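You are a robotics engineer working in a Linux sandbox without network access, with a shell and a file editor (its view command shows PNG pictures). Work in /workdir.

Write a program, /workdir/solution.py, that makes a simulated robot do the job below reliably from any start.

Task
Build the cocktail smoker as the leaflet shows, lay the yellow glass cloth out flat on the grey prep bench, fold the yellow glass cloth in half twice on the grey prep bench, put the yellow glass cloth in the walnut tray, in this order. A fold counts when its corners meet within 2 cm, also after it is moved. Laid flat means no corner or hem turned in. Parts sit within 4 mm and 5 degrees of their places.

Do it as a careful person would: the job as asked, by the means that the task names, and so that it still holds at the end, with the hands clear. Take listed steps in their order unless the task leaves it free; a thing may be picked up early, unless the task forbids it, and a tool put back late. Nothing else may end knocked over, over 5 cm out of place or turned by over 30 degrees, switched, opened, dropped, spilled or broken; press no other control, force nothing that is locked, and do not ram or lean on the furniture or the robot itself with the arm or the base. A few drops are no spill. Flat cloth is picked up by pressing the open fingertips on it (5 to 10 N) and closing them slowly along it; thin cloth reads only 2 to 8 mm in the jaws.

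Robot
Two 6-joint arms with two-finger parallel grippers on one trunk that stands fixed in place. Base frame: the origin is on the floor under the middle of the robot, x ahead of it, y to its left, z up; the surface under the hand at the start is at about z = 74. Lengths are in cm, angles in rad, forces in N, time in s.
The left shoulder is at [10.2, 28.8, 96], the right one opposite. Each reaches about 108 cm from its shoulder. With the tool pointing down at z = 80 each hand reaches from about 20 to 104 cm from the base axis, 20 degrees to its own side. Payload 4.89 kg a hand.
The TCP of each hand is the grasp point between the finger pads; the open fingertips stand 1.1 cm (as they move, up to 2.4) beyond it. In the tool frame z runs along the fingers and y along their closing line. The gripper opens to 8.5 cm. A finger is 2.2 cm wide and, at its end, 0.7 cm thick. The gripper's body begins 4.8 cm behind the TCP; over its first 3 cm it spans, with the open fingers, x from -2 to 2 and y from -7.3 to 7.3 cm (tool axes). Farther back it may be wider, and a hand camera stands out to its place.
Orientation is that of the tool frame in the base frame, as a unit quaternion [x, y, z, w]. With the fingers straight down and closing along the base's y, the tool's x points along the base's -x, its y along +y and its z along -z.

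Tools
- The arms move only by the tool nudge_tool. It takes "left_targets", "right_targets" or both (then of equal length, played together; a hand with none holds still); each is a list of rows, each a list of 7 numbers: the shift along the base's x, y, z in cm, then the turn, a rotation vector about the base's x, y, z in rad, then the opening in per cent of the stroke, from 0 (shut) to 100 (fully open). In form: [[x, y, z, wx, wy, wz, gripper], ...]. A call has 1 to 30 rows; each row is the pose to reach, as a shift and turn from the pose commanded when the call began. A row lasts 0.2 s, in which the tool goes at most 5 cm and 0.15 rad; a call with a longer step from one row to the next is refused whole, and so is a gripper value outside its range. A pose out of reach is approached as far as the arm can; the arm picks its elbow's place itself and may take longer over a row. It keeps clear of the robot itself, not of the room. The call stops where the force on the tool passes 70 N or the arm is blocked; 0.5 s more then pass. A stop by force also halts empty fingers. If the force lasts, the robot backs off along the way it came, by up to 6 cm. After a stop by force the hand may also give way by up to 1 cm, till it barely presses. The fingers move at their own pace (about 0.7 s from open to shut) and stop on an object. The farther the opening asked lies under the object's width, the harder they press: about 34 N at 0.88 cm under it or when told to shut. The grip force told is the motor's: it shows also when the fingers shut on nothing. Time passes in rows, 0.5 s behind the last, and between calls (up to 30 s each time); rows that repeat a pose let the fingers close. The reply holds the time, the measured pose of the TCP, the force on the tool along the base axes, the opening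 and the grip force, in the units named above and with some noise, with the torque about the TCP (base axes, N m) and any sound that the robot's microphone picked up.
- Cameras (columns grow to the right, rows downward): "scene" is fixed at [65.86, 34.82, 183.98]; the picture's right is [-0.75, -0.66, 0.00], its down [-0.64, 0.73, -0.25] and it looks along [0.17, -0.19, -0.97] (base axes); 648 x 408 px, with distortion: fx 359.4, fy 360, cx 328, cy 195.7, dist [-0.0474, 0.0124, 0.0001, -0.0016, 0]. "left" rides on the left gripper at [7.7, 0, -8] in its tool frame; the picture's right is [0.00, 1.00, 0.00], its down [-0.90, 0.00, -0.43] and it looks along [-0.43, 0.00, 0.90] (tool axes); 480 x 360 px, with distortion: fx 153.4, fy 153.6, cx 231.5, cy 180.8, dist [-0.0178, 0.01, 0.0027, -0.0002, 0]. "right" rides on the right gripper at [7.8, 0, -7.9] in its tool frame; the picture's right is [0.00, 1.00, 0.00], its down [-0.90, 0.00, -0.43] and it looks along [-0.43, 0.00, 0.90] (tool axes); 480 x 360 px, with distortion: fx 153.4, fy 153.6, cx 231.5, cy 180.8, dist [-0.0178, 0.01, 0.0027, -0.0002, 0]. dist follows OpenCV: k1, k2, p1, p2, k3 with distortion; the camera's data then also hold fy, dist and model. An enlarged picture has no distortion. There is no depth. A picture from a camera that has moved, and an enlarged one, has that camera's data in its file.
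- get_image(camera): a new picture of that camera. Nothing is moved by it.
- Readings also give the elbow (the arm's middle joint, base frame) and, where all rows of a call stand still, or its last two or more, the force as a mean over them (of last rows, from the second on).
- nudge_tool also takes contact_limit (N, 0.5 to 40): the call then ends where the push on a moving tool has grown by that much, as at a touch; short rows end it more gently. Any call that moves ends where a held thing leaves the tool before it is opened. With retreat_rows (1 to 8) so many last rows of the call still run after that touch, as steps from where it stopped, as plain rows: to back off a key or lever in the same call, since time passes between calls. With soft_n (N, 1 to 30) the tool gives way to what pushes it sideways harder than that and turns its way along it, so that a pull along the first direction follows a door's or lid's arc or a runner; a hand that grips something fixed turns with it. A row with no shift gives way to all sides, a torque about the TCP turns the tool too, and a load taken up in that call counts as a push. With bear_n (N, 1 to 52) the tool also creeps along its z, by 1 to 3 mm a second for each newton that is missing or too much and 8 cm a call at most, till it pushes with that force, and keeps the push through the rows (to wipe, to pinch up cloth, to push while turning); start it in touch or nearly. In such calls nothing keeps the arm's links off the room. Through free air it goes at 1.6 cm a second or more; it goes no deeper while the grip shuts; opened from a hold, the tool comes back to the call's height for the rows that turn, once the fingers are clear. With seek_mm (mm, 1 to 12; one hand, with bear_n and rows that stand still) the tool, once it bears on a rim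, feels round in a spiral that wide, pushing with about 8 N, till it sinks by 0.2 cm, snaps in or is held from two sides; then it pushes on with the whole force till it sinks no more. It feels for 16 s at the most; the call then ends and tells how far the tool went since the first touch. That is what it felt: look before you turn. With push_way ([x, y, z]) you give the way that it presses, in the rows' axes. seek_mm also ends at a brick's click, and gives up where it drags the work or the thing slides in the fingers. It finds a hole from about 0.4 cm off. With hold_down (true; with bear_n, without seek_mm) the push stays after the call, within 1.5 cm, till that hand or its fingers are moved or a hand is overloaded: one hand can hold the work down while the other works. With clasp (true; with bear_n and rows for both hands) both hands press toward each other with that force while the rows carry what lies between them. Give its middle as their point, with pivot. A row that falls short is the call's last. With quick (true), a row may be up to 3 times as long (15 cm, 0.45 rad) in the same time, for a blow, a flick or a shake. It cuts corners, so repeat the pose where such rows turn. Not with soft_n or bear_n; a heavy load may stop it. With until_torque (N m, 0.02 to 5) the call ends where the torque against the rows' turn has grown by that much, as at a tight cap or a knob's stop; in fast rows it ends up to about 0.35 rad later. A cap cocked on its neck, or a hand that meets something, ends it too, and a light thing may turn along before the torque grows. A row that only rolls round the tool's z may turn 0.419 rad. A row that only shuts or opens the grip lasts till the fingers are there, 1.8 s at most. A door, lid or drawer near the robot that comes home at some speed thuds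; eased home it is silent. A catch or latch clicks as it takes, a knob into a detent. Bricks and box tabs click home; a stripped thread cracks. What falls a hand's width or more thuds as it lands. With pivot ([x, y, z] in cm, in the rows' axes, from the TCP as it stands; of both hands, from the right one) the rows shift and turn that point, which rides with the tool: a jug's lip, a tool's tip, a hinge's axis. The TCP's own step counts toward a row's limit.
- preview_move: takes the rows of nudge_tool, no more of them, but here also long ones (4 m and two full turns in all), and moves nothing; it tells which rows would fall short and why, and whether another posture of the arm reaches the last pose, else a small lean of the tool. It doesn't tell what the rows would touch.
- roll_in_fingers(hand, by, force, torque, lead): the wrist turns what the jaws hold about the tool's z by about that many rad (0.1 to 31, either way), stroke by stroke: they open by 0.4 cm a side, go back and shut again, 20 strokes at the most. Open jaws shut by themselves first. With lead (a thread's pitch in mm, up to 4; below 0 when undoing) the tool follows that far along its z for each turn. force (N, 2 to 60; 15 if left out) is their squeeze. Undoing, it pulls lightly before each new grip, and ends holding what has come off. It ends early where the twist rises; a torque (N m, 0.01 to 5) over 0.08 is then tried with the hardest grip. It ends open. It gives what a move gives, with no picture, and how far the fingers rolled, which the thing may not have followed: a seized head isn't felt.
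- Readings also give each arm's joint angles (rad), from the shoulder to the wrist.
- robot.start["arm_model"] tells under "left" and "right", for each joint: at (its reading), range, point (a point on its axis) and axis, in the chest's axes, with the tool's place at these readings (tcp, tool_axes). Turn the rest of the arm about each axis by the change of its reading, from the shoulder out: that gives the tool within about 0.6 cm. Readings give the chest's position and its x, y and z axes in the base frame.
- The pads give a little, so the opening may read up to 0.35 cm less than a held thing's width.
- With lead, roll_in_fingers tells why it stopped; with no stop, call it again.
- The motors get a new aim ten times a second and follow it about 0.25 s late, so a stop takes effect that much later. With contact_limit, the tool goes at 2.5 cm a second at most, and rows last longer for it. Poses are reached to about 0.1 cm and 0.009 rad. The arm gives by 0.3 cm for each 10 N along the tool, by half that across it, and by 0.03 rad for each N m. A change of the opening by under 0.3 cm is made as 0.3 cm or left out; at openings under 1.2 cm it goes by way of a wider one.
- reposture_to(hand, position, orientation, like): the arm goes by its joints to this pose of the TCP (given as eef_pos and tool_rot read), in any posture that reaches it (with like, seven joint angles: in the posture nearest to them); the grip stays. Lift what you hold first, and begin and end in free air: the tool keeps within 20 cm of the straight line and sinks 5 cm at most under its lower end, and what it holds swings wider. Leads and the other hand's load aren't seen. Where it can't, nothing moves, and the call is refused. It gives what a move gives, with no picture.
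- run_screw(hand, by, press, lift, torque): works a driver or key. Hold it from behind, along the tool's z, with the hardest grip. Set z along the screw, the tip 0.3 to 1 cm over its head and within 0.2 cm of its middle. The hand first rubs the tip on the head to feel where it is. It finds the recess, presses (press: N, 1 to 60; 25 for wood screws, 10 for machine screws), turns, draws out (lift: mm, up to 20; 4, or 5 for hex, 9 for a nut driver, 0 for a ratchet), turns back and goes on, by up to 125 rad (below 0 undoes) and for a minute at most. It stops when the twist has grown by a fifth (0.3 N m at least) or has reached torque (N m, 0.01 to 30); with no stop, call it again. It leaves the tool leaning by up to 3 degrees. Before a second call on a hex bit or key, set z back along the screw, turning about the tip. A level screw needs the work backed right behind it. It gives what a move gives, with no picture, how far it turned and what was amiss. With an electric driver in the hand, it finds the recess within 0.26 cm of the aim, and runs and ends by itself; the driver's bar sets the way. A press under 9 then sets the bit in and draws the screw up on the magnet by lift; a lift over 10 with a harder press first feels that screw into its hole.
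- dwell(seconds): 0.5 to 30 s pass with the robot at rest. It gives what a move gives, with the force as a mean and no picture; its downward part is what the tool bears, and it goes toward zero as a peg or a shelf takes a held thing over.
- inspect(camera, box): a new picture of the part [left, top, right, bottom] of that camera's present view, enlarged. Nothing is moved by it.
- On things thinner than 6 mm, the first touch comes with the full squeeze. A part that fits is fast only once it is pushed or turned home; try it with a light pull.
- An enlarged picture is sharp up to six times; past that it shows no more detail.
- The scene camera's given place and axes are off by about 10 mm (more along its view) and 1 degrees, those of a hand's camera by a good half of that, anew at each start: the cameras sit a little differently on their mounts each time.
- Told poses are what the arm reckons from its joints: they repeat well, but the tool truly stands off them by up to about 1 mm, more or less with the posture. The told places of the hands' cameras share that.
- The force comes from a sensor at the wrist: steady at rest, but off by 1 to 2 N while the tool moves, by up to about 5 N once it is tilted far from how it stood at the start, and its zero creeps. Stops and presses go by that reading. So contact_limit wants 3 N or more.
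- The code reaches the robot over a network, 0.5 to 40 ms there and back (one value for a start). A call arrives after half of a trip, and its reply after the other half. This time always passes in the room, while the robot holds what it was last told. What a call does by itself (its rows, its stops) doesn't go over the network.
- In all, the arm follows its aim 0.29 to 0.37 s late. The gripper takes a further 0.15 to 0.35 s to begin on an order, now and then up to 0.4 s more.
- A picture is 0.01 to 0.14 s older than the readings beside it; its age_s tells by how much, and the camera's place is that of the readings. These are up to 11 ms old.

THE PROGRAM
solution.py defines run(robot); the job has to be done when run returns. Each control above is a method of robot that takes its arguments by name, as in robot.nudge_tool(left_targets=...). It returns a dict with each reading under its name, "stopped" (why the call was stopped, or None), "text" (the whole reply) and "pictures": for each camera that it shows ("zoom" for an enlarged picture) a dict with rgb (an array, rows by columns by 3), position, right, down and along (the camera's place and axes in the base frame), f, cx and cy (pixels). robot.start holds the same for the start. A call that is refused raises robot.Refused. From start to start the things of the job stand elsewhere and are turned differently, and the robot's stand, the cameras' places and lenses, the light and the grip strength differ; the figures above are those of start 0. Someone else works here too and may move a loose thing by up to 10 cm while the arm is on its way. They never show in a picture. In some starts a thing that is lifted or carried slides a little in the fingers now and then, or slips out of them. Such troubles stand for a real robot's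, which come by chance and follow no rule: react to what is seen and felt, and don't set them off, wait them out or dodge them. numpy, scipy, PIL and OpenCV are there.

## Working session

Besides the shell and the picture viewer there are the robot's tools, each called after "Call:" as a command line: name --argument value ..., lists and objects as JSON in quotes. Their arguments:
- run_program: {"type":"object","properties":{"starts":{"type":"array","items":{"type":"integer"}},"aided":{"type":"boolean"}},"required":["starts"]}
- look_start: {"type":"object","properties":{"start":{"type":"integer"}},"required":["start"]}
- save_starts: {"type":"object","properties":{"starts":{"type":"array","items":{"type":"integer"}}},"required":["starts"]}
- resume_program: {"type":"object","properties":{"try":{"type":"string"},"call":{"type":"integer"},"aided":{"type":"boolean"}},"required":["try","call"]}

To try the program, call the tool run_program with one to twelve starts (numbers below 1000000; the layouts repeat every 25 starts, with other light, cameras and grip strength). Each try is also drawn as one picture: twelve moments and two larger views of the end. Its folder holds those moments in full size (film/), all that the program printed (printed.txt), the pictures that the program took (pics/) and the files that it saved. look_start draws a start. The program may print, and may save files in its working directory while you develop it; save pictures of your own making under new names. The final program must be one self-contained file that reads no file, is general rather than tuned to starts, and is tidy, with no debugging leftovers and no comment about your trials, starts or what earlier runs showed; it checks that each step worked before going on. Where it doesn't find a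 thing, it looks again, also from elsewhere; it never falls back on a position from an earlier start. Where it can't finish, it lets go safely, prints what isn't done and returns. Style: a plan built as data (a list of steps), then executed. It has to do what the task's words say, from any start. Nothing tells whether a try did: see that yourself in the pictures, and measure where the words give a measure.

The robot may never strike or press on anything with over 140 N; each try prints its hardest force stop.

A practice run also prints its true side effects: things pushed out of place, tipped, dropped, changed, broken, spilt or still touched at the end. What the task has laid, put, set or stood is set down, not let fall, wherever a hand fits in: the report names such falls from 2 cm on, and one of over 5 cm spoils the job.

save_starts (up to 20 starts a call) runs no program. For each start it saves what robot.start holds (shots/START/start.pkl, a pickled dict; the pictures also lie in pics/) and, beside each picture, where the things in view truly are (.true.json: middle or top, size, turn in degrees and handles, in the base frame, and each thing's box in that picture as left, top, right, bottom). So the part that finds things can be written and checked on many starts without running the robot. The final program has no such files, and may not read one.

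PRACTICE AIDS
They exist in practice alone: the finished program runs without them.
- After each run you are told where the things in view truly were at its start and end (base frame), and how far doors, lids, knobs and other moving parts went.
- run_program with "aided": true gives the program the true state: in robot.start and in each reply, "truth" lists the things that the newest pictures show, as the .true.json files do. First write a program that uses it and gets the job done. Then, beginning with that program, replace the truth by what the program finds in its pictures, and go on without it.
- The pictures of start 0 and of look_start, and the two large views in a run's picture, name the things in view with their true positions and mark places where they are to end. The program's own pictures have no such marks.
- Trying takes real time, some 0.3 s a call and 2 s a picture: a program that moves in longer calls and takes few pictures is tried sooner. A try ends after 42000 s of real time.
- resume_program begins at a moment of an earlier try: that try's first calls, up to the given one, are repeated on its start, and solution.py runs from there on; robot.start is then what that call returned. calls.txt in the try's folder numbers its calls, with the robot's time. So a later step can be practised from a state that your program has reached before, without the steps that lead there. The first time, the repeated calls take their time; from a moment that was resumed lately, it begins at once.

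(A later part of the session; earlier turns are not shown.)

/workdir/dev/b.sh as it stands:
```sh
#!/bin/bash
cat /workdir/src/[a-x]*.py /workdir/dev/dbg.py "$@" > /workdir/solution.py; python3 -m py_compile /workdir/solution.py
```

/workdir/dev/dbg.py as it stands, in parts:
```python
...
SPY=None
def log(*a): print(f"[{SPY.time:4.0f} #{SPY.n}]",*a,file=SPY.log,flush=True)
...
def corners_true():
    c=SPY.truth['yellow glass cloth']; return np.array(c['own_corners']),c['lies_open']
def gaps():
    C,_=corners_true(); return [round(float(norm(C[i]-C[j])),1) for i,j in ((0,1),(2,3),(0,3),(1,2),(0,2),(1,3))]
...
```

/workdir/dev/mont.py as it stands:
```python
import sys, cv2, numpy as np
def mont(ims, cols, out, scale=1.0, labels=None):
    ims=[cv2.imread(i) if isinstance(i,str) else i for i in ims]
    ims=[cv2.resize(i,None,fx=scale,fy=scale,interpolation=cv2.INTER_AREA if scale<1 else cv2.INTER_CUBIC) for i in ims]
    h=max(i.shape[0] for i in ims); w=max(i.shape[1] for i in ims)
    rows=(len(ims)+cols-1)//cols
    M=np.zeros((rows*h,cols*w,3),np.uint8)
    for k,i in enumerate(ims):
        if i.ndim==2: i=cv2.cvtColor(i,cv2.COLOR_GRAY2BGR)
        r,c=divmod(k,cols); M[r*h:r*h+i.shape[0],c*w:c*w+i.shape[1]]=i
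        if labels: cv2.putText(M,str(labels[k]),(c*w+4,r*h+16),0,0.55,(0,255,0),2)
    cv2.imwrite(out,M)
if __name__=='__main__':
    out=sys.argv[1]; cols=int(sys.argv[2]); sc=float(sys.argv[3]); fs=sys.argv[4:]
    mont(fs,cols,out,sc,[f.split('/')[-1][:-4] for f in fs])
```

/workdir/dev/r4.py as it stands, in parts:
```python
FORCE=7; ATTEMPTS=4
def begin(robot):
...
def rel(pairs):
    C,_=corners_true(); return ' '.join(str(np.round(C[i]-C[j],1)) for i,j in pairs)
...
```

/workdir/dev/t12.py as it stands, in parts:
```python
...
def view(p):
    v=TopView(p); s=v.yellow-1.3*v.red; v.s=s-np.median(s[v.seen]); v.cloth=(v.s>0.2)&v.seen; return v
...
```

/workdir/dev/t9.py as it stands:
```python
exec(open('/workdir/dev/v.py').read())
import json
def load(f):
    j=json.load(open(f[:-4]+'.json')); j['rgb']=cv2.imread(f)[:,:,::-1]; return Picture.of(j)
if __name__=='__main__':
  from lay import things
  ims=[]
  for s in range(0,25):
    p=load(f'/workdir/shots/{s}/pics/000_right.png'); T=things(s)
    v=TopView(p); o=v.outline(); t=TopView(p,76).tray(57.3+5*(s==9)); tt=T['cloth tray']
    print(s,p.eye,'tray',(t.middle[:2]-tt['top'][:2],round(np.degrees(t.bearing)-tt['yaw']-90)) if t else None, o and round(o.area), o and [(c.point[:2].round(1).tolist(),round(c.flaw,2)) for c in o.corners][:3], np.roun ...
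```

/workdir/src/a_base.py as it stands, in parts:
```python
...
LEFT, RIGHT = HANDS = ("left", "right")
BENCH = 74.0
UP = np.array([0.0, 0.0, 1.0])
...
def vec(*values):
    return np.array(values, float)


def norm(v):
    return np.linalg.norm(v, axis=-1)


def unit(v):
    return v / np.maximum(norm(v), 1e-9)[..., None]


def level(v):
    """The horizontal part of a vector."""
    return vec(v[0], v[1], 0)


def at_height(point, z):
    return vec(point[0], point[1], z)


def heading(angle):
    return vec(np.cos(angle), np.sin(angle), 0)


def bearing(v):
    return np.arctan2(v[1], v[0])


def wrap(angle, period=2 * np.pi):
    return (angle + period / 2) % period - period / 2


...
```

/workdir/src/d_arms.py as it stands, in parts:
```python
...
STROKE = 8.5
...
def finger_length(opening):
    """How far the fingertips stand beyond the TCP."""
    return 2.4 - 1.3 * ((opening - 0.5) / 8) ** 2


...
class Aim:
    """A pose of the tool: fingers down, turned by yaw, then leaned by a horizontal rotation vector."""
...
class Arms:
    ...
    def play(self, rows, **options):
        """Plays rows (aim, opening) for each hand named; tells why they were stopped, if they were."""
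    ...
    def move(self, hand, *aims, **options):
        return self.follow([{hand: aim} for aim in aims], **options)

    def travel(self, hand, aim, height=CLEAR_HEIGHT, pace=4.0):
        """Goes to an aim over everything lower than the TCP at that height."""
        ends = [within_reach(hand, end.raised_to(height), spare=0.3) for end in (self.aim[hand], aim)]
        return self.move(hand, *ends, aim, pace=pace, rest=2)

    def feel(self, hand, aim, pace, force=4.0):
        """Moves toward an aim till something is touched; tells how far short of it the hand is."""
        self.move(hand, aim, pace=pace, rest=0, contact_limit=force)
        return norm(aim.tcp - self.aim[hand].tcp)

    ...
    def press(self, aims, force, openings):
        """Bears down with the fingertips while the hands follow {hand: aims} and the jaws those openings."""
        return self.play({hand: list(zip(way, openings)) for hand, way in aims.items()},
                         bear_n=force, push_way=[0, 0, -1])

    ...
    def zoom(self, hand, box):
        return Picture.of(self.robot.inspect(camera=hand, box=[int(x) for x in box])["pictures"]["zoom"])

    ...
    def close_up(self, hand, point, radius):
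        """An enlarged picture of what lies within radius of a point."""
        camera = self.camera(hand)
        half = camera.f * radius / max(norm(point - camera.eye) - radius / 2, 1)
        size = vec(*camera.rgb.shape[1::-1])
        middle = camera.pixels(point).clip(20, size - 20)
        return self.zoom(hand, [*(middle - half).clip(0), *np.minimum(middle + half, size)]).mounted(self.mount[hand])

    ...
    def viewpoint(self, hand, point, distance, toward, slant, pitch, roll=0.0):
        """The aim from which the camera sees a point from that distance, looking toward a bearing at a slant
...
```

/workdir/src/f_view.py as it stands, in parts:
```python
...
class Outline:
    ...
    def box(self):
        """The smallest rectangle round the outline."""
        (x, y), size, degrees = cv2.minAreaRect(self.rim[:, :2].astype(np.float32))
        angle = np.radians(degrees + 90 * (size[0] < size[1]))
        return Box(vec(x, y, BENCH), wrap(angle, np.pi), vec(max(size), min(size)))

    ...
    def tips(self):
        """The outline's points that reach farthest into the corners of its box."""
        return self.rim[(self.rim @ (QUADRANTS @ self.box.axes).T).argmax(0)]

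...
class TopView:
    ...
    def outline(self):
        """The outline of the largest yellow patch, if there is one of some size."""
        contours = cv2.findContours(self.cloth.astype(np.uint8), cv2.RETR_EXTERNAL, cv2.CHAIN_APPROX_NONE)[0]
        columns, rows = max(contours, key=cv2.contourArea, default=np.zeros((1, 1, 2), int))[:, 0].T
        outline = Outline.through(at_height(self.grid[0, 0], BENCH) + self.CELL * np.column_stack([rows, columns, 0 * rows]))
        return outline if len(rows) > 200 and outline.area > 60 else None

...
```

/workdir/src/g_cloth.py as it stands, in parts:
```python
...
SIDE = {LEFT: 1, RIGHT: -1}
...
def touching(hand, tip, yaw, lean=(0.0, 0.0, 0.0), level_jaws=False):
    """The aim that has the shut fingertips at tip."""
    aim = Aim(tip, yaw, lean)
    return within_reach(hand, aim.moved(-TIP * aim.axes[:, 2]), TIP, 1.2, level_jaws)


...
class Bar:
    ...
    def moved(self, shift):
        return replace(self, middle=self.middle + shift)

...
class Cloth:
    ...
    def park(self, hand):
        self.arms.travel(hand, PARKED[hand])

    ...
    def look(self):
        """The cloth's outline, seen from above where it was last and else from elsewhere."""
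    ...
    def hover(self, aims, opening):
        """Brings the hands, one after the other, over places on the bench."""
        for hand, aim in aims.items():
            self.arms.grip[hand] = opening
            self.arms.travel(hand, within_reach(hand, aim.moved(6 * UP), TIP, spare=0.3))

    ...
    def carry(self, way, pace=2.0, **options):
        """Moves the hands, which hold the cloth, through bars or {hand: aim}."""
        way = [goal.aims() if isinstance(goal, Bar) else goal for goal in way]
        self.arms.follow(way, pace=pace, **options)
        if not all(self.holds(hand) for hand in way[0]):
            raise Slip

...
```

Call:
resume_program --try "runs/033_start17" --call 92 --aided true

```text
start 17: the program ran to its end; ended at 244 s after 29 calls; force stops 0; side effects: none; picture: runs/043_start17/film.png
truly, at the start (base frame, cm): serving slate middle [65.4, 36.7, 75.1], turned -10.0 degrees; small rocks glass middle [88.7, 44.4, 78.7], turned 138.0 degrees; oak smoker top middle [92.3, 27.2, 77.0], turned -26.0 degrees; steel burner cup middle [84.0, 28.7, 76.2], turned 91.0 degrees; dark smoker lid middle [77.2, 28.2, 75.7], turned -27.0 degrees; yellow glass cloth middle [81.9, -1.3, 76.0], its own corners [[84.1, -10.0, 74.1], [72.7, -2.2, 74.4], [70.1, -5.6, 74.4], [95.0, 2.1, 74.1]], 34% lying open; grey prep bench top [96.8, 2.3, 74.0], turned -90.0 degrees; cloth tray top [76.7, -36.9, 74.6], turned -103.0 degrees; smoker board middle [86.8, 35.6, 74.4], turned -90.0 degrees; walnut tray middle [76.7, -36.9, 75.3], turned -103.0 degrees
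truly, at the end (base frame, cm): serving slate middle [65.4, 36.7, 75.1], turned -10.0 degrees; small rocks glass middle [88.7, 44.4, 78.7], turned 138.0 degrees; oak smoker top middle [92.3, 27.2, 77.0], turned -26.0 degrees; steel burner cup middle [84.0, 28.7, 76.2], turned 91.0 degrees; dark smoker lid middle [77.2, 28.2, 75.7], turned -27.0 degrees; yellow glass cloth middle [71.7, 5.9, 74.4], its own corners [[80.8, -1.3, 74.2], [81.1, -1.0, 74.5], [80.0, -0.8, 75.2], [80.9, -0.4, 74.1]], 26% lying open; grey prep bench top [96.8, 2.3, 74.0], turned -90.0 degrees; cloth tray top [76.7, -36.9, 74.6], turned -103.0 degrees; smoker board middle [86.8, 35.6, 74.4], turned -90.0 degrees; walnut tray middle [76.7, -36.9, 75.3], turned -103.0 degrees
slid [0.1 0.9 0. ] [ 0.6  0.  -0.1]
pinched {'left': 0.25, 'right': 1.3} [0.1 0.9 0. ] [ 0.8  0.2 -0.4] [[93.8, -0.7, 74.3], [54.3, 0.9, 75.0]]
lifted {'left': 0.25, 'right': 1.22} [0.1 0.9 0. ] [ 0.5  0.2 -0.7] [[80.7, -1.2, 74.3], [45.4, 0.8, 85.8]]
turned {'left': 0.29, 'right': 0.29} [0.1 0.9 0. ] [-0.1  0.5 -0.7] [[80.6, -1.3, 74.3], [60.0, 0.7, 91.4]]
laid {'left': 0.29, 'right': 0.29} [0.1 0.9 0. ] [-0.3  0.6 -0.5] [[80.8, -1.3, 74.4], [79.1, -0.8, 77.3]]
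{'zend': 1.7, 'short': -0.3} [0.3 0.3 0.3] [-0.8  0.5  1. ] [ 0.1  0.9 -0.1] [0.5, 1.5, 0.9, 1.3, 1.4, 0.7]
```

```bash
cd /workdir && tail -3 runs/043_start17/calls.txt | cut -c1-150; cat > dev/r9.py <<'E'
import json
def farthest(outline,direction): return outline.rim[(outline.rim@direction).argmax()]
def shove(cloth,H,point,b,shift,spin,P):
    arms=cloth.arms
    cloth.park(LEFT if H==RIGHT else RIGHT)
    yaw=wrap(b+np.pi/2+spin/2,np.pi)-spin/2
    aim=Aim(at_height(point,BENCH+finger_length(STROKE)),yaw)
    cloth.hover({H:aim},STROKE)
    arms.move(H,aim.moved(1.5*UP)); arms.feel(H,aim.moved(-UP),0.5,3)
    a=arms.aim[H]; n=3+int(max(norm(shift)/0.8,abs(spin)/P.get('rate',0.1)))
    way=[replace(a.moved(s*shift),yaw=a.yaw+s*spin) for s in np.linspace(0,1,n)]
    arms.press({H:way},P.get('push',4),[STROKE]*n)
    arms.move(H,arms.aim[H].moved(6*UP))
def pitched(hand,tip,pitch,b=0.0):
    return touching(hand,tip,b-SIDE[hand]*np.pi/2,-pitch*heading(b+np.pi/2))
def R4(): return rel([(1,0),(2,0),(3,0)])+' max %.1f'%max(gaps())
def stow(cloth,P):
    arms=cloth.arms; e=cloth.edge; H=RIGHT
    o=cloth.view.outline; box=o.box; corner=o.tips[3]; half=norm(level(corner-box.middle)); over=P.get('over',3.7)
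    spin=wrap(np.pi-bearing(corner-box.middle)+np.pi/2)-np.pi/2+P.get('more',0)
    shove(cloth,H,box.middle,box.bearing,vec(e-over+half-box.middle[0],0,0),spin,P)
    o=cloth.look(); print('spun',R4(),corners_true()[0].tolist())
    c=farthest(o,vec(-1,0,0)); far=max(o.tips,key=lambda p:norm(p-c)); axis=unit(level(far-c)); b=bearing(axis)
    tip=at_height(c+axis*(e-0.2-c[0])/axis[0],BENCH+0.3); hang=norm(level(far-tip)); log('corner',c,far,b,hang)
    cloth.park(LEFT); arms.grip[H]=6; pt=1.15
    arms.travel(H,pitched(H,tip+vec(-3,0,22),0.3,b))
    arms.move(H,*(pitched(H,tip+vec(x,0,z),pt,b) for x,z in ((-4.5,7),(-4.5,0))),pace=3,rest=0)
    arms.move(H,*(pitched(H,tip+vec(x,0,z),pt,b) for x,z in ((-1.5,-.7),(0,-.3))),pace=1.5)
    arms.play({H:[(pitched(H,tip,pt,b),0)]*6}); trace('pinched')
    cloth.carry([{H:pitched(H,tip+x*axis+z*UP,p,b)} for x,z,p in ((0,3,1),(5,12,.5),(12,hang+6,0))],pace=2); trace('lifted')
    t=SPY.truth['walnut tray']; tb=wrap(np.radians(t['turn_deg'] if 'turn_deg' in t else t['turn'])+np.pi/2,np.pi); m=at_height(t['centre'],74.6)
    b2=tb-np.arctan2(13.5,20); d=heading(b2); end=m-(hang-12.1+P.get('near',1))*d
    at=lambda x,z,p=0:{H:pitched(H,end+x*d+z*UP,p,b2)}
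    cloth.carry([at(hang+7,hang+6),at(hang+7,hang+2.5)],pace=2.5); trace('turned')
    pe=P.get('pend',.55)
    cloth.carry([at(hang-2,hang-2),at(hang/2-1,hang/2-.5,pe/2),at(0,P.get('zend',1.5),pe)],pace=1.5); trace('laid')
    arms.play({H:[(arms.aim[H],2.5)]*4}); a=arms.aim[H]
    arms.move(H,a.moved(-d+1.5*UP),a.moved(-2*d+6*UP),pace=1.5,rest=0)
    arms.grip[H]=STROKE; arms.travel(H,Aim(m+vec(0,0,26))); arms.close_up(H,m,17); trace('eased')
def run(robot):
    global FORCE,trace
    P=json.load(open('/workdir/dev/par.json'))
    try:
        cloth=begin(robot); arms=cloth.arms
        cloth.look(); print('start',R4())
        t0=trace
        def trace(tag,*a):
            t0(tag,*a)
            if tag in P.get('pics',[]): arms.zoom(RIGHT,(110,60,350,280))
            print(tag,arms.opening[RIGHT],R4())
        stow(cloth,P)
    except Exception as e: print('TROUBLE',repr(e)); log(traceback.format_exc())
E
python3 - <<'E'
import json,glob
t=json.load(open(glob.glob('/workdir/shots/17/pics/*scene.true.json')[0]))
for x in (t if isinstance(t,list) else t.get('things',t)):
    if 'tray' in x['name']: print(x)
E
```

```text
119 242.3 s nudge_tool
120 244.2 s nudge_tool
121 244.3 s get_image
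{'name': 'cloth tray', 'top': [76.7, -36.9, 74.6], 'size': [23.8, 29.8], 'yaw': -103.0}
{'name': 'walnut tray', 'centre': [76.7, -36.9, 75.3], 'size': [25.0, 31.0, 2.6], 'yaw': -103.0, 'tilt': 0, 'foot_top_z': [74.0, 76.6], 'box': [407, 79, 498, 188]}
```

```bash
cd /workdir && sed -i "s/t\['turn_deg'\] if 'turn_deg' in t else t\['turn'\]/t['yaw']/" dev/r9.py && echo '{"pics":["pinched","lifted","laid"]}' > dev/par.json; dev/b.sh dev/r4.py dev/r9.py
```

```text
(no output)
```

Call:
resume_program --try "runs/043_start17" --call 120 --aided true

```text
start 17: the program ran to its end; ended at 320 s after 34 calls; force stops 0; side effects: none; picture: runs/044_start17/film.png
truly, at the start (base frame, cm): serving slate middle [65.4, 36.7, 75.1], turned -10.0 degrees; small rocks glass middle [88.7, 44.4, 78.7], turned 138.0 degrees; oak smoker top middle [92.3, 27.2, 77.0], turned -26.0 degrees; steel burner cup middle [84.0, 28.7, 76.2], turned 91.0 degrees; dark smoker lid middle [77.2, 28.2, 75.7], turned -27.0 degrees; yellow glass cloth middle [81.9, -1.3, 76.0], its own corners [[84.1, -10.0, 74.1], [72.7, -2.2, 74.4], [70.1, -5.6, 74.4], [95.0, 2.1, 74.1]], 34% lying open; grey prep bench top [96.8, 2.3, 74.0], turned -90.0 degrees; cloth tray top [76.7, -36.9, 74.6], turned -103.0 degrees; smoker board middle [86.8, 35.6, 74.4], turned -90.0 degrees; walnut tray middle [76.7, -36.9, 75.3], turned -103.0 degrees
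truly, at the end (base frame, cm): serving slate middle [65.4, 36.7, 75.1], turned -10.0 degrees; small rocks glass middle [88.7, 44.4, 78.7], turned 138.0 degrees; oak smoker top middle [92.3, 27.2, 77.0], turned -26.0 degrees; steel burner cup middle [84.0, 28.7, 76.2], turned 91.0 degrees; dark smoker lid middle [77.2, 28.2, 75.7], turned -27.0 degrees; yellow glass cloth middle [75.8, -35.4, 75.0], its own corners [[68.0, -26.9, 75.1], [68.0, -27.4, 75.3], [69.1, -27.5, 76.2], [67.8, -27.1, 75.0]], 26% lying open; grey prep bench top [96.8, 2.3, 74.0], turned -90.0 degrees; cloth tray top [76.7, -36.9, 74.6], turned -103.0 degrees; walnut tray middle [76.7, -36.9, 75.3], turned -103.0 degrees; small white bowl middle [65.3, -62.2, 75.4], turned 180.0 degrees; red t-shirt middle [107.9, -38.2, 78.2], its own corners (two of the hem, then the upper outer ends) [[95.6, -38.4, 74.4], [109.4, -36.2, 74.1], [98.7, -50.8, 74.2], [100.6, -32.1, 74.1]], the middle of its top edge [120.8, -41.2, 74.4], 13% lying open; cedar block middle [78.3, -69.2, 78.9], turned -90.0 degrees; smoker board middle [86.8, 35.6, 74.4], turned -90.0 degrees; folded red t-shirt middle [91.4, -71.5, 76.9], turned -89.0 degrees; folded red t-shirt middle [90.8, -70.9, 75.0], turned -91.0 degrees
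start [0.3 0.3 0.3] [-0.8  0.5  1. ] [ 0.1  0.9 -0.1] max 1.5
spun [-0.1 -0.4  0.5] [0.7 0.2 1.8] [ 0.4 -0.6  0. ] max 2.0 [[53.2, 5.8, 73.3], [53.1, 5.4, 73.8], [53.9, 6.0, 75.1], [53.6, 5.2, 73.3]]
pinched 0.47 [-0.1 -0.3  0.2] [0.6 0.3 0. ] [ 0.6 -0.5 -0.3] max 0.9
lifted 0.43 [ 0.2 -0.4  0. ] [ 0.2  0.2 -0.7] [ 0.  -0.6 -0.6] max 0.9
turned 0.43 [-0.3 -0.4 -0.1] [ 0.3  0.  -0.7] [-0.3 -0.2 -0.6] max 0.9
laid 0.43 [-0.2 -0.4  0. ] [ 0.5 -0.2 -0.5] [-0.1 -0.5 -0.6] max 0.9
eased 8.53 [ 0.  -0.5  0.2] [ 1.1 -0.6  1.1] [-0.2 -0.2 -0.1] max 1.8
```

```bash
cd /workdir; R=runs/044_start17; cut -c1-200 $R/log.txt | tail -12; python3 dev/mont.py view/a.png 3 0.8 $(ls $R/pics/*zoom.png | tail -6)
```

```text
[ 254 #2] look area 277 box [71.45  5.97] -0.05 [20.05 14.44] [([81.8, 12.7], 1.24), ([62.1, 13.6], 1.52), ([61.4, -0.8], 2.87), ([81.1, -1.4], 3.34)] TRUE [[80.8, -1.3, 74.2], [81.1, -1.0, 74.5], [80
[ 281 #10] look area 279 box [64.81  5.71] 0.63 [20.16 14.31] [([60.8, -6.0], 1.27), ([77.0, 5.7], 1.34), ([68.6, 17.3], 1.62), ([53.0, 5.7], 3.27)] TRUE [[53.2, 5.8, 73.3], [53.1, 5.4, 73.8], [53.9, 
[ 281 #10] corner [53.4   5.32 74.  ] [76.63  5.71 74.  ] 0.01666298241682491 19.981719600303542
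[ 296 #15] pinched [[53.5, 5.8, 75.8], [53.4, 5.5, 76.0], [54.1, 6.1, 75.8], [54.1, 5.3, 75.5]] 0.26
[ 300 #16] lifted [[68.5, 6.1, 103.5], [68.6, 5.7, 103.5], [68.7, 6.3, 102.8], [68.5, 5.5, 102.9]] 0.07
[ 307 #17] turned [[89.3, -49.8, 100.5], [89.0, -50.2, 100.4], [89.6, -49.8, 99.8], [89.0, -50.0, 99.9]] 0.08
[ 312 #18] laid [[69.7, -28.8, 79.0], [69.5, -29.2, 79.0], [70.2, -29.0, 78.5], [69.6, -29.3, 78.4]] 0.25
[ 320 #21] eased [[68.0, -26.9, 75.1], [68.0, -27.4, 75.3], [69.1, -27.5, 76.2], [67.8, -27.1, 75.0]] 0.26
```

View /workdir/view/a.png

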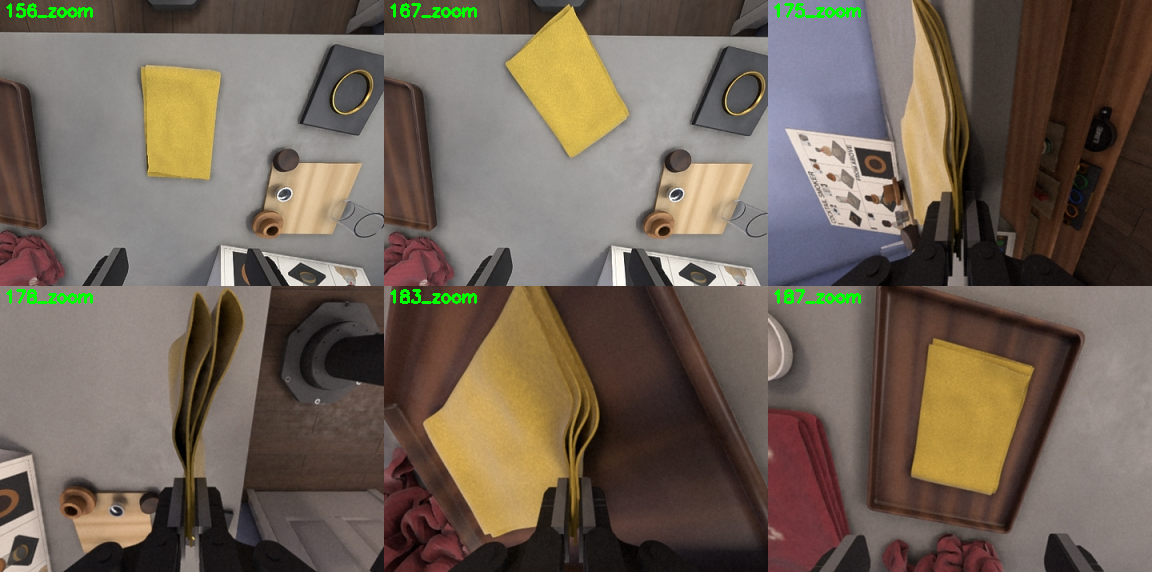

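```bash
cd /workdir && tail -4 runs/044_start17/calls.txt; cat > dev/r10.py <<'E'
def R4(): return rel([(1,0),(2,0),(3,0)])+' max %.1f'%max(gaps())
def run(robot):
    try:
        cloth=begin(robot); arms=cloth.arms; H=RIGHT
        SPY.get_image(camera='scene'); C,_=corners_true(); c=C[0]; print(R4())
        def side():
            arms.grip[H]=STROKE
            arms.travel(H,arms.viewpoint(H,c,17,-0.6,1.0,0.5),BENCH+12); arms.close_up(H,c,5); SPY.get_image(camera='scene'); print(R4())
        side()
        d=heading(np.radians(-13-34))
        aim=touching(H,at_height(c+5*d,75.2),bearing(d)+np.pi/2)
        cloth.hover({H:aim},0); arms.move(H,aim.moved(1.5*UP)); arms.feel(H,aim.moved(-UP),0.5,3); arms.move(H,aim.moved(3*UP))
        aim=aim.moved(-3.7*d); arms.move(H,aim.moved(3*UP),aim.moved(1.5*UP)); arms.feel(H,aim.moved(-UP),0.5,3)
        arms.press({H:[arms.aim[H]]*5},8,[0]*5); SPY.get_image(camera='scene'); print('pressed',R4())
        arms.move(H,aim.moved(5*UP))
        side()
        SPY.dwell(seconds=10); SPY.get_image(camera='scene'); print(R4())
    except Exception as e: print('TROUBLE',repr(e)); log(traceback.format_exc())
E
dev/b.sh dev/r4.py dev/r10.py
```

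```text
151 316.4 s nudge_tool
152 319.9 s nudge_tool
153 319.9 s inspect
154 319.9 s get_image
```

Call:
resume_program --try "runs/044_start17" --call 152 --aided true

```text
start 17: the program ran to its end; ended at 353 s after 20 calls; force stops 0; side effects: none; picture: runs/045_start17/film.png
truly, at the start (base frame, cm): serving slate middle [65.4, 36.7, 75.1], turned -10.0 degrees; small rocks glass middle [88.7, 44.4, 78.7], turned 138.0 degrees; oak smoker top middle [92.3, 27.2, 77.0], turned -26.0 degrees; steel burner cup middle [84.0, 28.7, 76.2], turned 91.0 degrees; dark smoker lid middle [77.2, 28.2, 75.7], turned -27.0 degrees; yellow glass cloth middle [81.9, -1.3, 76.0], its own corners [[84.1, -10.0, 74.1], [72.7, -2.2, 74.4], [70.1, -5.6, 74.4], [95.0, 2.1, 74.1]], 34% lying open; grey prep bench top [96.8, 2.3, 74.0], turned -90.0 degrees; cloth tray top [76.7, -36.9, 74.6], turned -103.0 degrees; smoker board middle [86.8, 35.6, 74.4], turned -90.0 degrees; walnut tray middle [76.7, -36.9, 75.3], turned -103.0 degrees
truly, at the end (base frame, cm): serving slate middle [65.4, 36.7, 75.1], turned -10.0 degrees; small rocks glass middle [88.7, 44.4, 78.7], turned 138.0 degrees; oak smoker top middle [92.3, 27.2, 77.0], turned -26.0 degrees; steel burner cup middle [84.0, 28.7, 76.2], turned 91.0 degrees; dark smoker lid middle [77.2, 28.2, 75.7], turned -27.0 degrees; yellow glass cloth middle [75.8, -35.4, 75.0], its own corners [[68.1, -26.8, 75.0], [68.1, -27.4, 75.2], [69.1, -27.4, 75.8], [67.9, -27.1, 75.0]], 27% lying open; grey prep bench top [96.8, 2.3, 74.0], turned -90.0 degrees; cloth tray top [76.7, -36.9, 74.6], turned -103.0 degrees; walnut tray middle [76.7, -36.9, 75.3], turned -103.0 degrees; small white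 bowl middle [65.3, -62.2, 75.4], turned 180.0 degrees; smoker board middle [86.8, 35.6, 74.4], turned -90.0 degrees
[ 0.  -0.5  0.2] [ 1.1 -0.6  1.1] [-0.2 -0.2 -0.1] max 1.8
[ 0.  -0.5  0.2] [ 1.1 -0.6  1.1] [-0.2 -0.2 -0.1] max 1.8
pressed [ 0.  -0.6  0.1] [ 1.  -0.5  0.2] [-0.2 -0.3 -0.1] max 1.3
[ 0.  -0.6  0.2] [ 1.  -0.6  0.8] [-0.2 -0.3  0. ] max 1.5
[ 0.  -0.6  0.2] [ 1.  -0.6  0.8] [-0.2 -0.3  0. ] max 1.5
```

```bash
cd /workdir; R=runs/045_start17; python3 dev/mont.py view/a.png 2 1.0 $(ls $R/pics/*zoom.png | tail -2)
```

```text
(no output)
```

View /workdir/view/a.png

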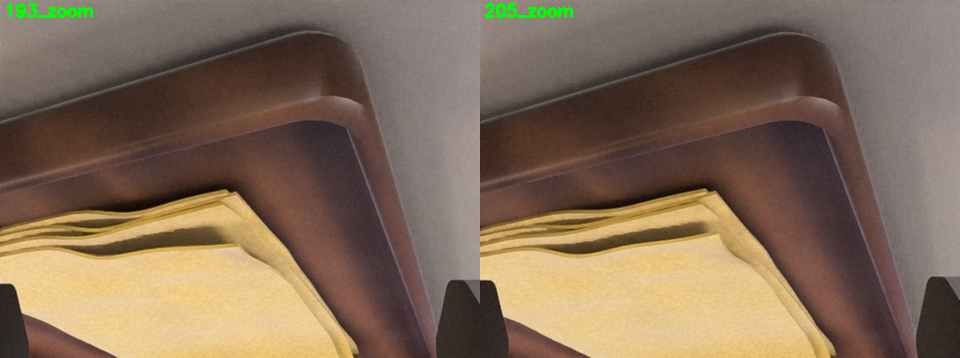

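```bash
cd /workdir && grep -l "left the tool" runs/*/log.txt runs/*/printed.txt 2>/dev/null | tr '\n' ' '; echo; grep -h -B2 "left the tool" runs/0{25,26,27,28,29,30,31,32,33,34,35,36}*/log.txt | cut -c1-170; ls runs | awk -F_ '{c[$1]++} END{for(k in c) if(c[k]>1) print k,c[k]}' | sort | tr '\n' ';'; cat dev/r5.py dev/r1.py; sed -n 1,226p src/c_parts.py | grep -n "^def \|^class \|^[A-Z]" 
```

```text
runs/024_start211/log.txt runs/027_start0/log.txt runs/027_start19/log.txt runs/028_start11/log.txt runs/028_start5/log.txt runs/028_start9/log.txt runs/029_start8/log.txt runs/012_start0/printed.txt runs/013_start0/printed.txt 
[ 112 #32] eased [0.71 0.24 0.22] [-0.6  -1.56 -0.19] [[76.6, 19.3, 81.4], [74.0, -19.5, 80.1], [70.3, -18.5, 102.8], [72.0, 17.0, 103.1]] 0.22
[ 112 #32] twist {'right': np.float64(-2.356194490192345), 'left': np.float64(-0.7853981633974483)}
[ 114 #33]    STOP stopped in row 8 (right hand): the held thing left the tool; the commanded pose is now the measured one
--
[  34 #10] look area 367 box [81.48 -0.14] 0.94 [21.93 21.48] [([94.5, 2.1], 0.74), ([76.4, -9.8], 0.83), ([70.3, -5.6], 0.87), ([86.2, -9.8], 1.14), ([76.1, 9.0], 1.41)]
[  46 #14] pinched [1.29] [[84.3, -10.1, 74.1], [72.1, -2.6, 74.2], [69.0, -4.8, 74.4], [95.0, 2.1, 74.1]] 0.35
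[  49 #15]    STOP stopped in row 13 (right hand): the held thing left the tool; the commanded pose is now the measured one
--
[  85 #23] stretched 34.17 [ 0.6 -2.1  1.1] [-0.6  2.4  0.9]
[  86 #24] eased [0.5  0.15 0.49] [-0.47 -0.1   0.81] [[74.8, 24.5, 79.9], [74.7, -13.6, 81.0], [69.8, -10.8, 103.1], [70.5, 25.0, 102.7]] 0.16
[  90 #25]    STOP stopped in row 15 (left hand): the held thing left the tool; the commanded pose is now the measured one
--
[  57 #17] look area 541 box [ 84.82 -14.02] -1.17 [43.69 19.71] [([67.3, 2.0], 0.68), ([91.6, -35.0], 3.4), ([89.1, -16.1], 8.45), ([88.0, 4.0], 8.91)] TRUE [[87.5, -0.2
[  66 #20] pinched [0.0] [[87.6, 0.2, 74.1], [76.5, -16.6, 74.1], [77.0, -20.0, 88.6], [68.0, 1.6, 74.1]] 0.38
[  66 #21]    STOP stopped in row 3 (left hand): the held thing left the tool; the commanded pose is now the measured one
--
[  85 #23] stretched 34.02 [-0.4 -2.5 -0.2] [-0.5  2.9  0.3]
[  87 #24] eased [-0.69 -0.47 -0.37] [-1.01  0.84 -0.77] [[84.7, 21.3, 83.0], [79.5, -15.6, 82.4], [75.6, -13.1, 103.9], [75.8, 22.0, 102.2]] 0.19
[  92 #25]    STOP stopped in row 21 (left hand): the held thing left the tool; the commanded pose is now the measured one
--
[ 131 #4] pinched [0.0, 0.27] [[97.6, -4.2, 74.1], [58.3, -0.3, 74.1], [59.5, 22.7, 74.4], [98.4, 21.7, 74.1]] 0.94
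[ 132 #5]    STOP stopped in row 3 (left hand): the held thing left the tool; the commanded pose is now the measured one
020 4;021 12;022 2;023 2;024 12;027 3;028 12;033 8;036 8;def run(robot):
    try:
        cloth=begin(robot); CHECK[0]=1; k=START%2
        cloth.lay_flat(); log('FLAT',SPY.n)
        cloth.fold(F1()); print('F1',rel([(3,0),(2,1)])); log('FOLD1',rel([(3,0),(2,1)]))
        cloth.fold(F2(opening=5.2+1.6*k)); print('F2',rel([(1,0),(2,0),(3,0)]),max(gaps())); log('FOLD2',rel([(1,0),(2,0),(3,0)]))
    except Exception as e: print('TROUBLE',repr(e)); log(traceback.format_exc())

def run(robot):
    global SPY
    robot=SPY=Spy(robot)
    arms=Arms(robot); smoker=Smoker(arms)
    arms.travel(RIGHT,Aim(vec(58,-32,104)))
    try:
        smoker.survey(); log('mount',arms.mount[LEFT],'real',time.time()-SPY.t0)
        for f in FITS: smoker.add(f)
    except Trouble as e: print('TROUBLE',e)
    arms.travel(LEFT,Aim(vec(62,32,104)))
    robot.get_image(camera='scene')
    print('sim',SPY.time,'real',round(time.time()-SPY.t0),stack_errors())
5:class Part:
32:class Pose:
46:def golden(light, red, yellow):
50:def dark_line(light, red, yellow):
54:def oaken(light, red, yellow):
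58:def glinting(light, red, yellow):
63:def dark_brown(light, red, yellow):
67:RING = Part("slate's ring", ((3.28, 0, 0), (3.28, 0.79, 0), (3.1, 0.8, 0), (2.9, 0.56, 0), (2.9, 0, 0)),
69:GLASS = Part("glass", ((2.8, 0.08, 0), (2.85, 7.42, 0), (2.61, 7.48, 0), (2.56, 1.0, 0), (0, 1.0, 0), (0, 0, 0)),
71:TOP = Part("oak top", ((2.45, 0, 0), (2.45, 0.8, 0), (3.6, 0.8, 0), (3.6, 1.8, 0.2), (2.1, 1.82, 0),
74:CUP = Part("burner cup", ((1.05, 0, 0), (1.2, 0.17, 0), (1.2, 1.6, 0), (1.6, 1.58, 0), (1.6, 2.7, 0), (1.33, 2.7, 0),
77:LID = Part("lid", ((2.24, 0, 0), (2.25, 1.96, 0.3), (0, 2.0, 0), (0, 1.3, 0), (1.8, 1.3, 0), (1.8, 0, 0)),
81:COARSE, FINE = (0.4, 0.2, 0.12), (0.12, 0.06, 0.03)
84:def outline(part, pose, eye):
112:def edge_offsets(picture, points, directions, blur):
131:def fit(part, pictures, pose, blurs=FINE, tilting=True, floor=0.0):
155:def spots(part, picture, count):
171:def attitudes(part):
178:def lowest_point(part, pose):
182:def resting(part, axis, picture, point, height):
188:def best_fit(part, pictures, guesses, floor=0.0):
196:def search(part, pictures):
213:def mount_error(pictures, rings):grep: runs/025*/log.txt: No such file or directory
grep: runs/026*/log.txt: No such file or directory
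```

```bash
cd /workdir && cat dev/tv.py; for r in runs/036_start*; do echo $r; grep -E "place|stretched|lacks" $r/log.txt | cut -c1-140; done; sed -n '/def spread/,/def slide/p' runs/033_start17/solution.py; grep -n -A4 "def laying" runs/033_start17/solution.py
```

```text
import os
exec(open('/workdir/dev/t9.py').read().split("if __name__")[0])
def top(f,half=float(os.environ.get("HALF",26)),scale=float(os.environ.get("SC",1)),mount=None):
    p=load(f); v=TopView(p); o=v.outline
    c=o.box.middle if o else vec(80,0,74); k=7*scale; n=int(2*half*k)
    g=np.dstack([*np.meshgrid(c[0]+half-np.arange(n)/k,c[1]+half-np.arange(n)/k,indexing='ij'),np.full((n,n),74.2)])
    im=np.ascontiguousarray(sample(p.rgb,p.pixels(g))[:,:,::-1])
    uv=lambda P:(int((c[1]+half-P[1])*k),int((c[0]+half-P[0])*k))
    if o:
        for P in o.rim[::2]: cv2.circle(im,uv(P),0,(0,0,255),-1)
        for q in v.corners[:5]:
            cv2.line(im,uv(q.point),uv(q.point+3*heading(q.inward)),(255,0,0),1); cv2.putText(im,f'{q.flaw:.2f}',uv(q.point),0,0.45,(255,255,255),1)
    return im
def looks(run):
    out=[]
    for f in sorted(glob.glob(f'/workdir/runs/{run}/pics/*_zoom.json')):
        j=json.load(open(f))
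        if 200<j['f']<240 and j['position'][2]>105: out.append(f[:-5]+'.png')
    return out
if __name__=='__main__':
    fs=[]
    for a in sys.argv[2:]:
        r,*idx=a.split(':'); L=looks(r); fs+=[L[int(i)] for i in idx[0].split(',')] if idx else L
    mont([top(f) for f in fs],int(sys.argv[1]),'/workdir/view/a.png',labels=[f.split('/')[-3][4:]+' '+f.split('/')[-1][:3] for f in fs])
runs/036_start11
[  31 #8] place 56.85 -4.52 45.48 [79.35 12.48 74.  ]
[  86 #23] stretched 30.47 [ 1.  -2.3  0.8] [-0.9  2.2  0.9]
[ 165 #46] stretched 28.81 [ 0.8 -2.2  1.2] [-0.6  2.7  0.7]
[ 246 #69] stretched 28.78 [ 0.9 -1.9  0.5] [-1.3  2.3  0.6]
[ 276 #79] lacks [1.44 1.31 1.53 0.73]
runs/036_start12
[  28 #8] place 56.7 -23.2 21.0 [79.2  4.  74. ]
[  81 #23] stretched 30.77 [ 1.3 -1.8 -0.8] [ 1.   2.3 -0.7]
[ 110 #33] lacks [2.34 1.81 2.21 1.18]
[ 127 #41] lacks [0.78 0.85 1.31 1.24]
[ 148 #49] lacks [0.98 1.04 0.69 0.84]
runs/036_start14
[  30 #8] place 57.0 -12.4 27.2 [79.5 10.  74. ]
[  85 #23] stretched 32.28 [-0.8 -2.  -0.4] [-0.2  1.8  0.2]
[ 172 #47] stretched 42.31 [-0.6 -3.7 -1.3] [0.5 3.5 0.2]
[ 250 #70] stretched 30.29 [-0.9 -1.6 -1.1] [ 0.4  2.  -0.2]
[ 332 #93] stretched 30.53 [-0.9 -2.  -0.7] [0.  1.9 0. ]
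runs/036_start18
[  30 #8] place 56.7 -14.92 32.1 [79.2 10.  74. ]
[  79 #23] stretched 30.64 [-0.1 -3.  -0.1] [-0.5  2.1  0.3]
[ 110 #33] lacks [2.21 1.26 1.04 1.23]
[ 127 #41] lacks [0.25 0.95 1.08 0.67]
[ 148 #49] lacks [0.66 0.66 0.42 0.98]
runs/036_start19
[  29 #8] place 56.7 -19.45 16.4 [79.2 -0.6 74. ]
[  84 #23] stretched 30.77 [ 0.5 -2.   0.2] [-0.3  2.8 -0.7]
[ 114 #33] lacks [3.62 1.15 1.47 1.2 ]
[ 132 #41] lacks [0.47 0.62 0.89 0.97]
runs/036_start3
[  28 #8] place 56.7 -24.55 18.8 [79.2  1.8 74. ]
[  82 #23] stretched 31.13 [ 0.7 -3.4 -0.3] [-0.8  1.8  1.1]
[ 165 #47] stretched 39.82 [ 0.3 -4.4  0. ] [-1.   2.7  0.7]
[ 246 #71] stretched 39.7 [ 0.4 -4.4 -0.2] [-0.8  2.5  0.8]
[ 321 #94] stretched 30.79 [ 1.  -3.4 -0.1] [-1.   1.2  0.8]
runs/036_start7
[  30 #8] place 56.7 -2.95 36.0 [79.2  14.05 74.  ]
[  85 #23] stretched 30.75 [ 0.4 -2.3 -1.1] [-1.8  2.9 -0.6]
[ 115 #33] lacks [0.81 1.34 0.9  0.66]
[ 132 #41] lacks [0.53 0.27 0.76 0.64]
runs/036_start9
[  31 #8] place 61.8 -7.6 34.3 [84.3 10.  74. ]
[  86 #23] stretched 30.88 [-0.6 -2.9 -0.2] [-1.1  2.9 -1.1]
[ 117 #33] lacks [1.33 1.13 0.86 0.85]
[ 134 #41] lacks [0.55 0.63 0.69 0.63]
    def spread(self):
        """Takes two corners, stretches the edge between them and lays the cloth down from it."""
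        arms, x, y = self.arms, self.edge + 15, self.place.middle[1] - 6
        self.park(LEFT)
        self.take_corner(RIGHT, self.view.corners)
        self.carry([{RIGHT: aim} for aim in (arms.aim[RIGHT].moved(5 * UP), Aim(vec(x, y - 13, BENCH + 33)),
                                             within_reach(RIGHT, Aim(vec(x + 7, y - 24, BENCH + 18), 0, vec(0.3, 0, 0))))], 3)
        held = arms.aim[RIGHT].tcp
        view = TopView(self.view_from(LEFT, x + 3, y + 8))
        show(view)
        corners = [c for c in view.corners if c.point[1] > held[1] + 13]
        self.take_corner(LEFT, sorted(corners, key=lambda c: c.flaw + 0.2 * abs(norm(c.point - held) - 35)))
        bar = Bar(vec(x, y, BENCH + 30), np.pi / 2, 17, {LEFT: -np.pi / 2, RIGHT: -np.pi / 2}, splay=0.3)
        self.carry([bar], pace=3)
        self.carry([replace(bar, length=44)], pace=0.35, contact_limit=3.5)
        tips = [arms.aim[hand].point(TIP * UP) for hand in HANDS]
        bar = replace(bar, length=norm(tips[0] - tips[1]) - 1.5)
        trace("stretched", bar.length, arms.force[LEFT], arms.force[RIGHT])
        way = Bar(self.place.middle + vec(0, CLOTH[1] / 2 - 1.5, 0), 0, bar.length + 0.5, bar.twist).laying(CLOTH[1] - 2)
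        self.carry([bar, *bar.toward(replace(way[0], length=bar.length), 10)], pace=2.5)
        self.carry(way[1:], pace=1.5)
        trace("laid")
        self.unpinch({hand: vec(2 * SIDE[hand], 0, 0) for hand in HANDS}, CORNER_PINCH + 1)

    def slide(self, point, shift):
1025:    def laying(self, hang, roll=0.0):
1026-        """The bars that lead down to this one so that what hangs from them trails behind."""
1027-        return [replace(self, roll=roll * share).moved(-behind * hang * self.ahead + (height * hang + 0.8) * UP).drawn_in()
1028-                for behind, height, share in LAY_WAY]
1029-
```

```bash
cd /workdir && grep -n "LAY_WAY" runs/033_start17/solution.py; for r in runs/033_start*; do echo -n "$r: "; grep -E "look area|lacks|stretched|FLAT" $r/log.txt | sed -E 's/^\[ *([0-9]+) #[0-9]+\] //; s/ box.*//' | cut -c1-34 | tr '\n' ';' | cut -c1-330; echo; done; grep -h "pinched" runs/03[36]_start*/log.txt | grep -oE "pinched \[[0-9.]+\]" | sort | uniq -c | tr '\n' ' '; python3 - <<'E'
import json,glob
for s in range(25):
    t=json.load(open(glob.glob(f'/workdir/shots/{s}/pics/*scene.true.json')[0]))
    t={x['name']:x for x in (t if isinstance(t,list) else t.get('things',t))}
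    g=lambda n:t.get(n,{})
    print(s,'tray',g('walnut tray').get('centre'),g('walnut tray').get('yaw'),'slate',g('serving slate').get('centre'),g('serving slate').get('size'),'board',g('smoker board').get('centre'),'cloth',g('yellow glass cloth').get('centre'))
E
```

```text
965:LAY_WAY = ((1.2, 1.3, 1), (1.15, 0.95, 1), (0.95, 0.78, 1), (0.6, 0.5, 0.6), (0.25, 0.2, 0.2), (0, 0, 0))
1028:                for behind, height, share in LAY_WAY]
runs/033_start12: look area 373;look area 365;look area 522;stretched 30.86 [ 1.  -1.6 -0.6] [;look area 1041;lacks [1.02 0.67 0.94 0.86];look area 1059;lacks [0.45 0.29 0.55 0.92];FLAT 41;look area 540;look area 276;

runs/033_start13: look area 361;look area 363;look area 505;stretched 32.19 [ 0.1 -2.9 -0.4] [;look area 1026;lacks [1.19 1.39 1.17 0.89];look area 1055;lacks [ 1.23 -0.11  0.56  0.97];look area 1065;lacks [0.73 0.12 0.61 0.75];FLAT 49;look area 536;look area 311;

runs/033_start14: look area 367;look area 370;look area 538;stretched 29.88 [-0.4 -2.2 -0.3] [;look area 1024;lacks [1.15 1.24 1.52 0.68];look area 1059;lacks [ 1.35  0.14 -0.    1.16];look area 1062;lacks [0.56 0.5  0.5  0.64];FLAT 49;look area 538;look area 287;

runs/033_start15: look area 371;look area 365;look area 602;stretched 29.54 [ 0.  -2.  -0.6] [;look area 1002;lacks [1.34 0.72 2.68 0.87];look area 1063;lacks [0.88 0.31 0.49 0.8 ];FLAT 41;look area 546;look area 292;

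runs/033_start16: look area 359;look area 365;look area 521;stretched 30.78 [-0.4 -1.7  0.1] [;look area 1026;lacks [1.96 1.17 0.79 1.31];look area 1060;lacks [0.25 1.05 0.92 0.38];look area 1065;lacks [0.55 0.18 0.69 0.72];FLAT 49;look area 538;look area 277;

runs/033_start17: look area 378;look area 368;look area 438;stretched 31.26 [-1.  -3.5  0.7] [;look area 1021;lacks [0.94 1.45 1.53 0.62];look area 1054;lacks [1.26 0.27 0.16 0.98];look area 1057;lacks [0.85 0.4  0.41 0.77];FLAT 49;look area 544;look area 297;

runs/033_start18: look area 361;look area 361;look area 635;stretched 30.67 [ 0.1 -2.6 -0.6] [;look area 916;look area 670;stretched 41.46 [-0.3 -2.8 -0.4] [;look area 623;look area 303;stretched 29.17 [ 0.3 -2.4 -0.4] [;look area 406;look area 381;stretched 36.03 [-0.3 -2.9 -0.3] [;    cloth.lay_flat(); log('FLAT',S;

runs/033_start19: look area 375;look area 366;look area 551;stretched 30.54 [ 0.  -2.3  1.6] [;look area 1001;lacks [1.54 0.58 2.26 0.75];look area 1061;lacks [0.83 0.38 0.59 0.72];FLAT 41;look area 545;look area 292;

      2 pinched [0.17]       1 pinched [0.21]       6 pinched [0.23]       1 pinched [0.24]       5 pinched [0.27]       2 pinched [0.28]       5 pinched [0.29]       1 pinched [0.2]       2 pinched [0.31]       6 pinched [0.32]       4 pinched [0.35]       5 pinched [0.36]       2 pinched [0.37]       1 pinched [0.39]       1 pinched [0.44]       1 pinched [0.48]       6 pinched [0.4]       1 pinched [0.67]       1 pinched [0.81]       1 pinched [0.83] 0 tray [75.5, -36.6, 75.3] -86.0 slate [67.6, 31.7, 75.1] [12.0, 12.0, 2.2] board [89.4, 33.5, 74.4] cloth [81.9, -1.3, 76.0]
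1 tray [76.2, -19.1, 75.3] -80.0 slate [66.4, 44.3, 75.1] [12.0, 12.0, 2.2] board None cloth [81.9, 8.7, 76.0]
2 tray [79.3, -30.8, 75.3] -90.0 slate [64.6, 37.2, 75.1] [12.0, 12.0, 2.2] board [84.8, 44.1, 74.4] cloth [81.9, 8.7, 76.0]
3 tray None None slate [65.5, 27.3, 75.1] [12.0, 12.0, 2.2] board [87.0, 33.0, 74.4] cloth [81.9, -1.2, 76.0]
4 tray [77.4, -28.6, 75.3] -82.0 slate [65.4, 30.4, 75.1] [12.0, 12.0, 2.2] board [87.1, 35.7, 74.4] cloth [81.9, -1.3, 76.0]
5 tray None None slate [66.8, 45.9, 75.1] [12.0, 12.0, 2.2] board None cloth [81.9, 8.7, 76.0]
6 tray [76.7, -34.6, 75.3] -86.0 slate [65.1, 29.4, 75.1] [12.0, 12.0, 2.2] board [84.8, 36.4, 74.4] cloth [81.9, -1.3, 76.0]
7 tray [75.3, -16.5, 75.3] -96.0 slate [66.4, 44.5, 75.1] [12.0, 12.0, 2.2] board [88.5, 47.4, 74.4] cloth [81.9, 13.7, 76.0]
8 tray [78.0, -30.0, 75.3] -97.0 slate [66.8, 35.5, 75.1] [12.0, 12.0, 2.2] board None cloth [81.9, 3.7, 76.0]
9 tray [80.0, -20.4, 75.3] -89.0 slate [71.8, 42.8, 75.1] [12.0, 12.0, 2.2] board None cloth [86.9, 13.8, 76.0]
10 tray [77.9, -20.2, 75.3] -97.0 slate [67.2, 53.3, 75.1] [12.0, 12.0, 2.2] board [87.2, 47.0, 74.4] cloth [81.9, 13.7, 76.0]
11 tray None None slate [66.9, 54.8, 75.1] [12.0, 12.0, 2.2] board None cloth [82.0, 18.7, 76.0]
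12 tray [76.7, -36.6, 75.3] -85.0 slate [66.5, 29.5, 75.1] [12.0, 12.0, 2.2] board [86.8, 34.7, 74.4] cloth [81.9, -1.3, 76.0]
13 tray [77.3, -23.7, 75.3] -81.0 slate [68.5, 44.1, 75.1] [12.0, 12.0, 2.2] board None cloth [81.9, 13.7, 76.0]
14 tray [75.6, -26.2, 75.3] -83.0 slate [67.8, 35.7, 75.1] [12.0, 12.0, 2.2] board [87.1, 43.1, 74.4] cloth [81.9, 8.7, 76.0]
15 tray [76.8, -29.6, 75.3] -92.0 slate [67.3, 31.6, 75.1] [12.0, 12.0, 2.2] board [88.3, 39.5, 74.4] cloth [81.9, 3.7, 76.0]
16 tray [75.9, -18.0, 75.3] -90.0 slate [68.1, 55.5, 75.1] [12.0, 12.0, 2.2] board None cloth [81.9, 18.8, 76.0]
17 tray [76.7, -36.9, 75.3] -103.0 slate [65.4, 36.7, 75.1] [12.0, 12.0, 2.2] board [86.8, 35.6, 74.4] cloth [81.9, -1.3, 76.0]
18 tray [77.3, -29.1, 75.3] -91.0 slate [67.0, 40.6, 75.1] [12.0, 12.0, 2.2] board None cloth [81.9, 8.7, 76.0]
19 tray [75.6, -33.1, 75.3] -97.0 slate [66.2, 24.9, 75.1] [12.0, 12.0, 2.2] board [86.1, 35.0, 74.4] cloth [81.9, -1.3, 76.0]
20 tray [78.0, -39.0, 75.3] -90.0 slate [65.7, 37.0, 75.1] [12.0, 12.0, 2.2] board None cloth [81.9, -1.3, 76.0]
21 tray [79.3, -32.8, 75.3] -91.0 slate [66.9, 30.9, 75.1] [12.0, 12.0, 2.2] board None cloth [81.9, -1.3, 76.0]
22 tray [77.7, -29.1, 75.3] -91.0 slate [65.7, 30.8, 75.1] [12.0, 12.0, 2.2] board [85.8, 33.0, 74.4] cloth [81.9, -1.3, 76.0]
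23 tray [74.6, -34.9, 75.3] -93.0 slate [65.5, 30.3, 75.1] [12.0, 12.0, 2.2] board [86.8, 39.8, 74.4] cloth [81.9, 3.7, 76.0]
24 tray [75.7, -23.4, 75.3] -87.0 slate [68.5, 41.9, 75.1] [12.0, 12.0, 2.2] board None cloth [81.9, 8.7, 76.0]
```

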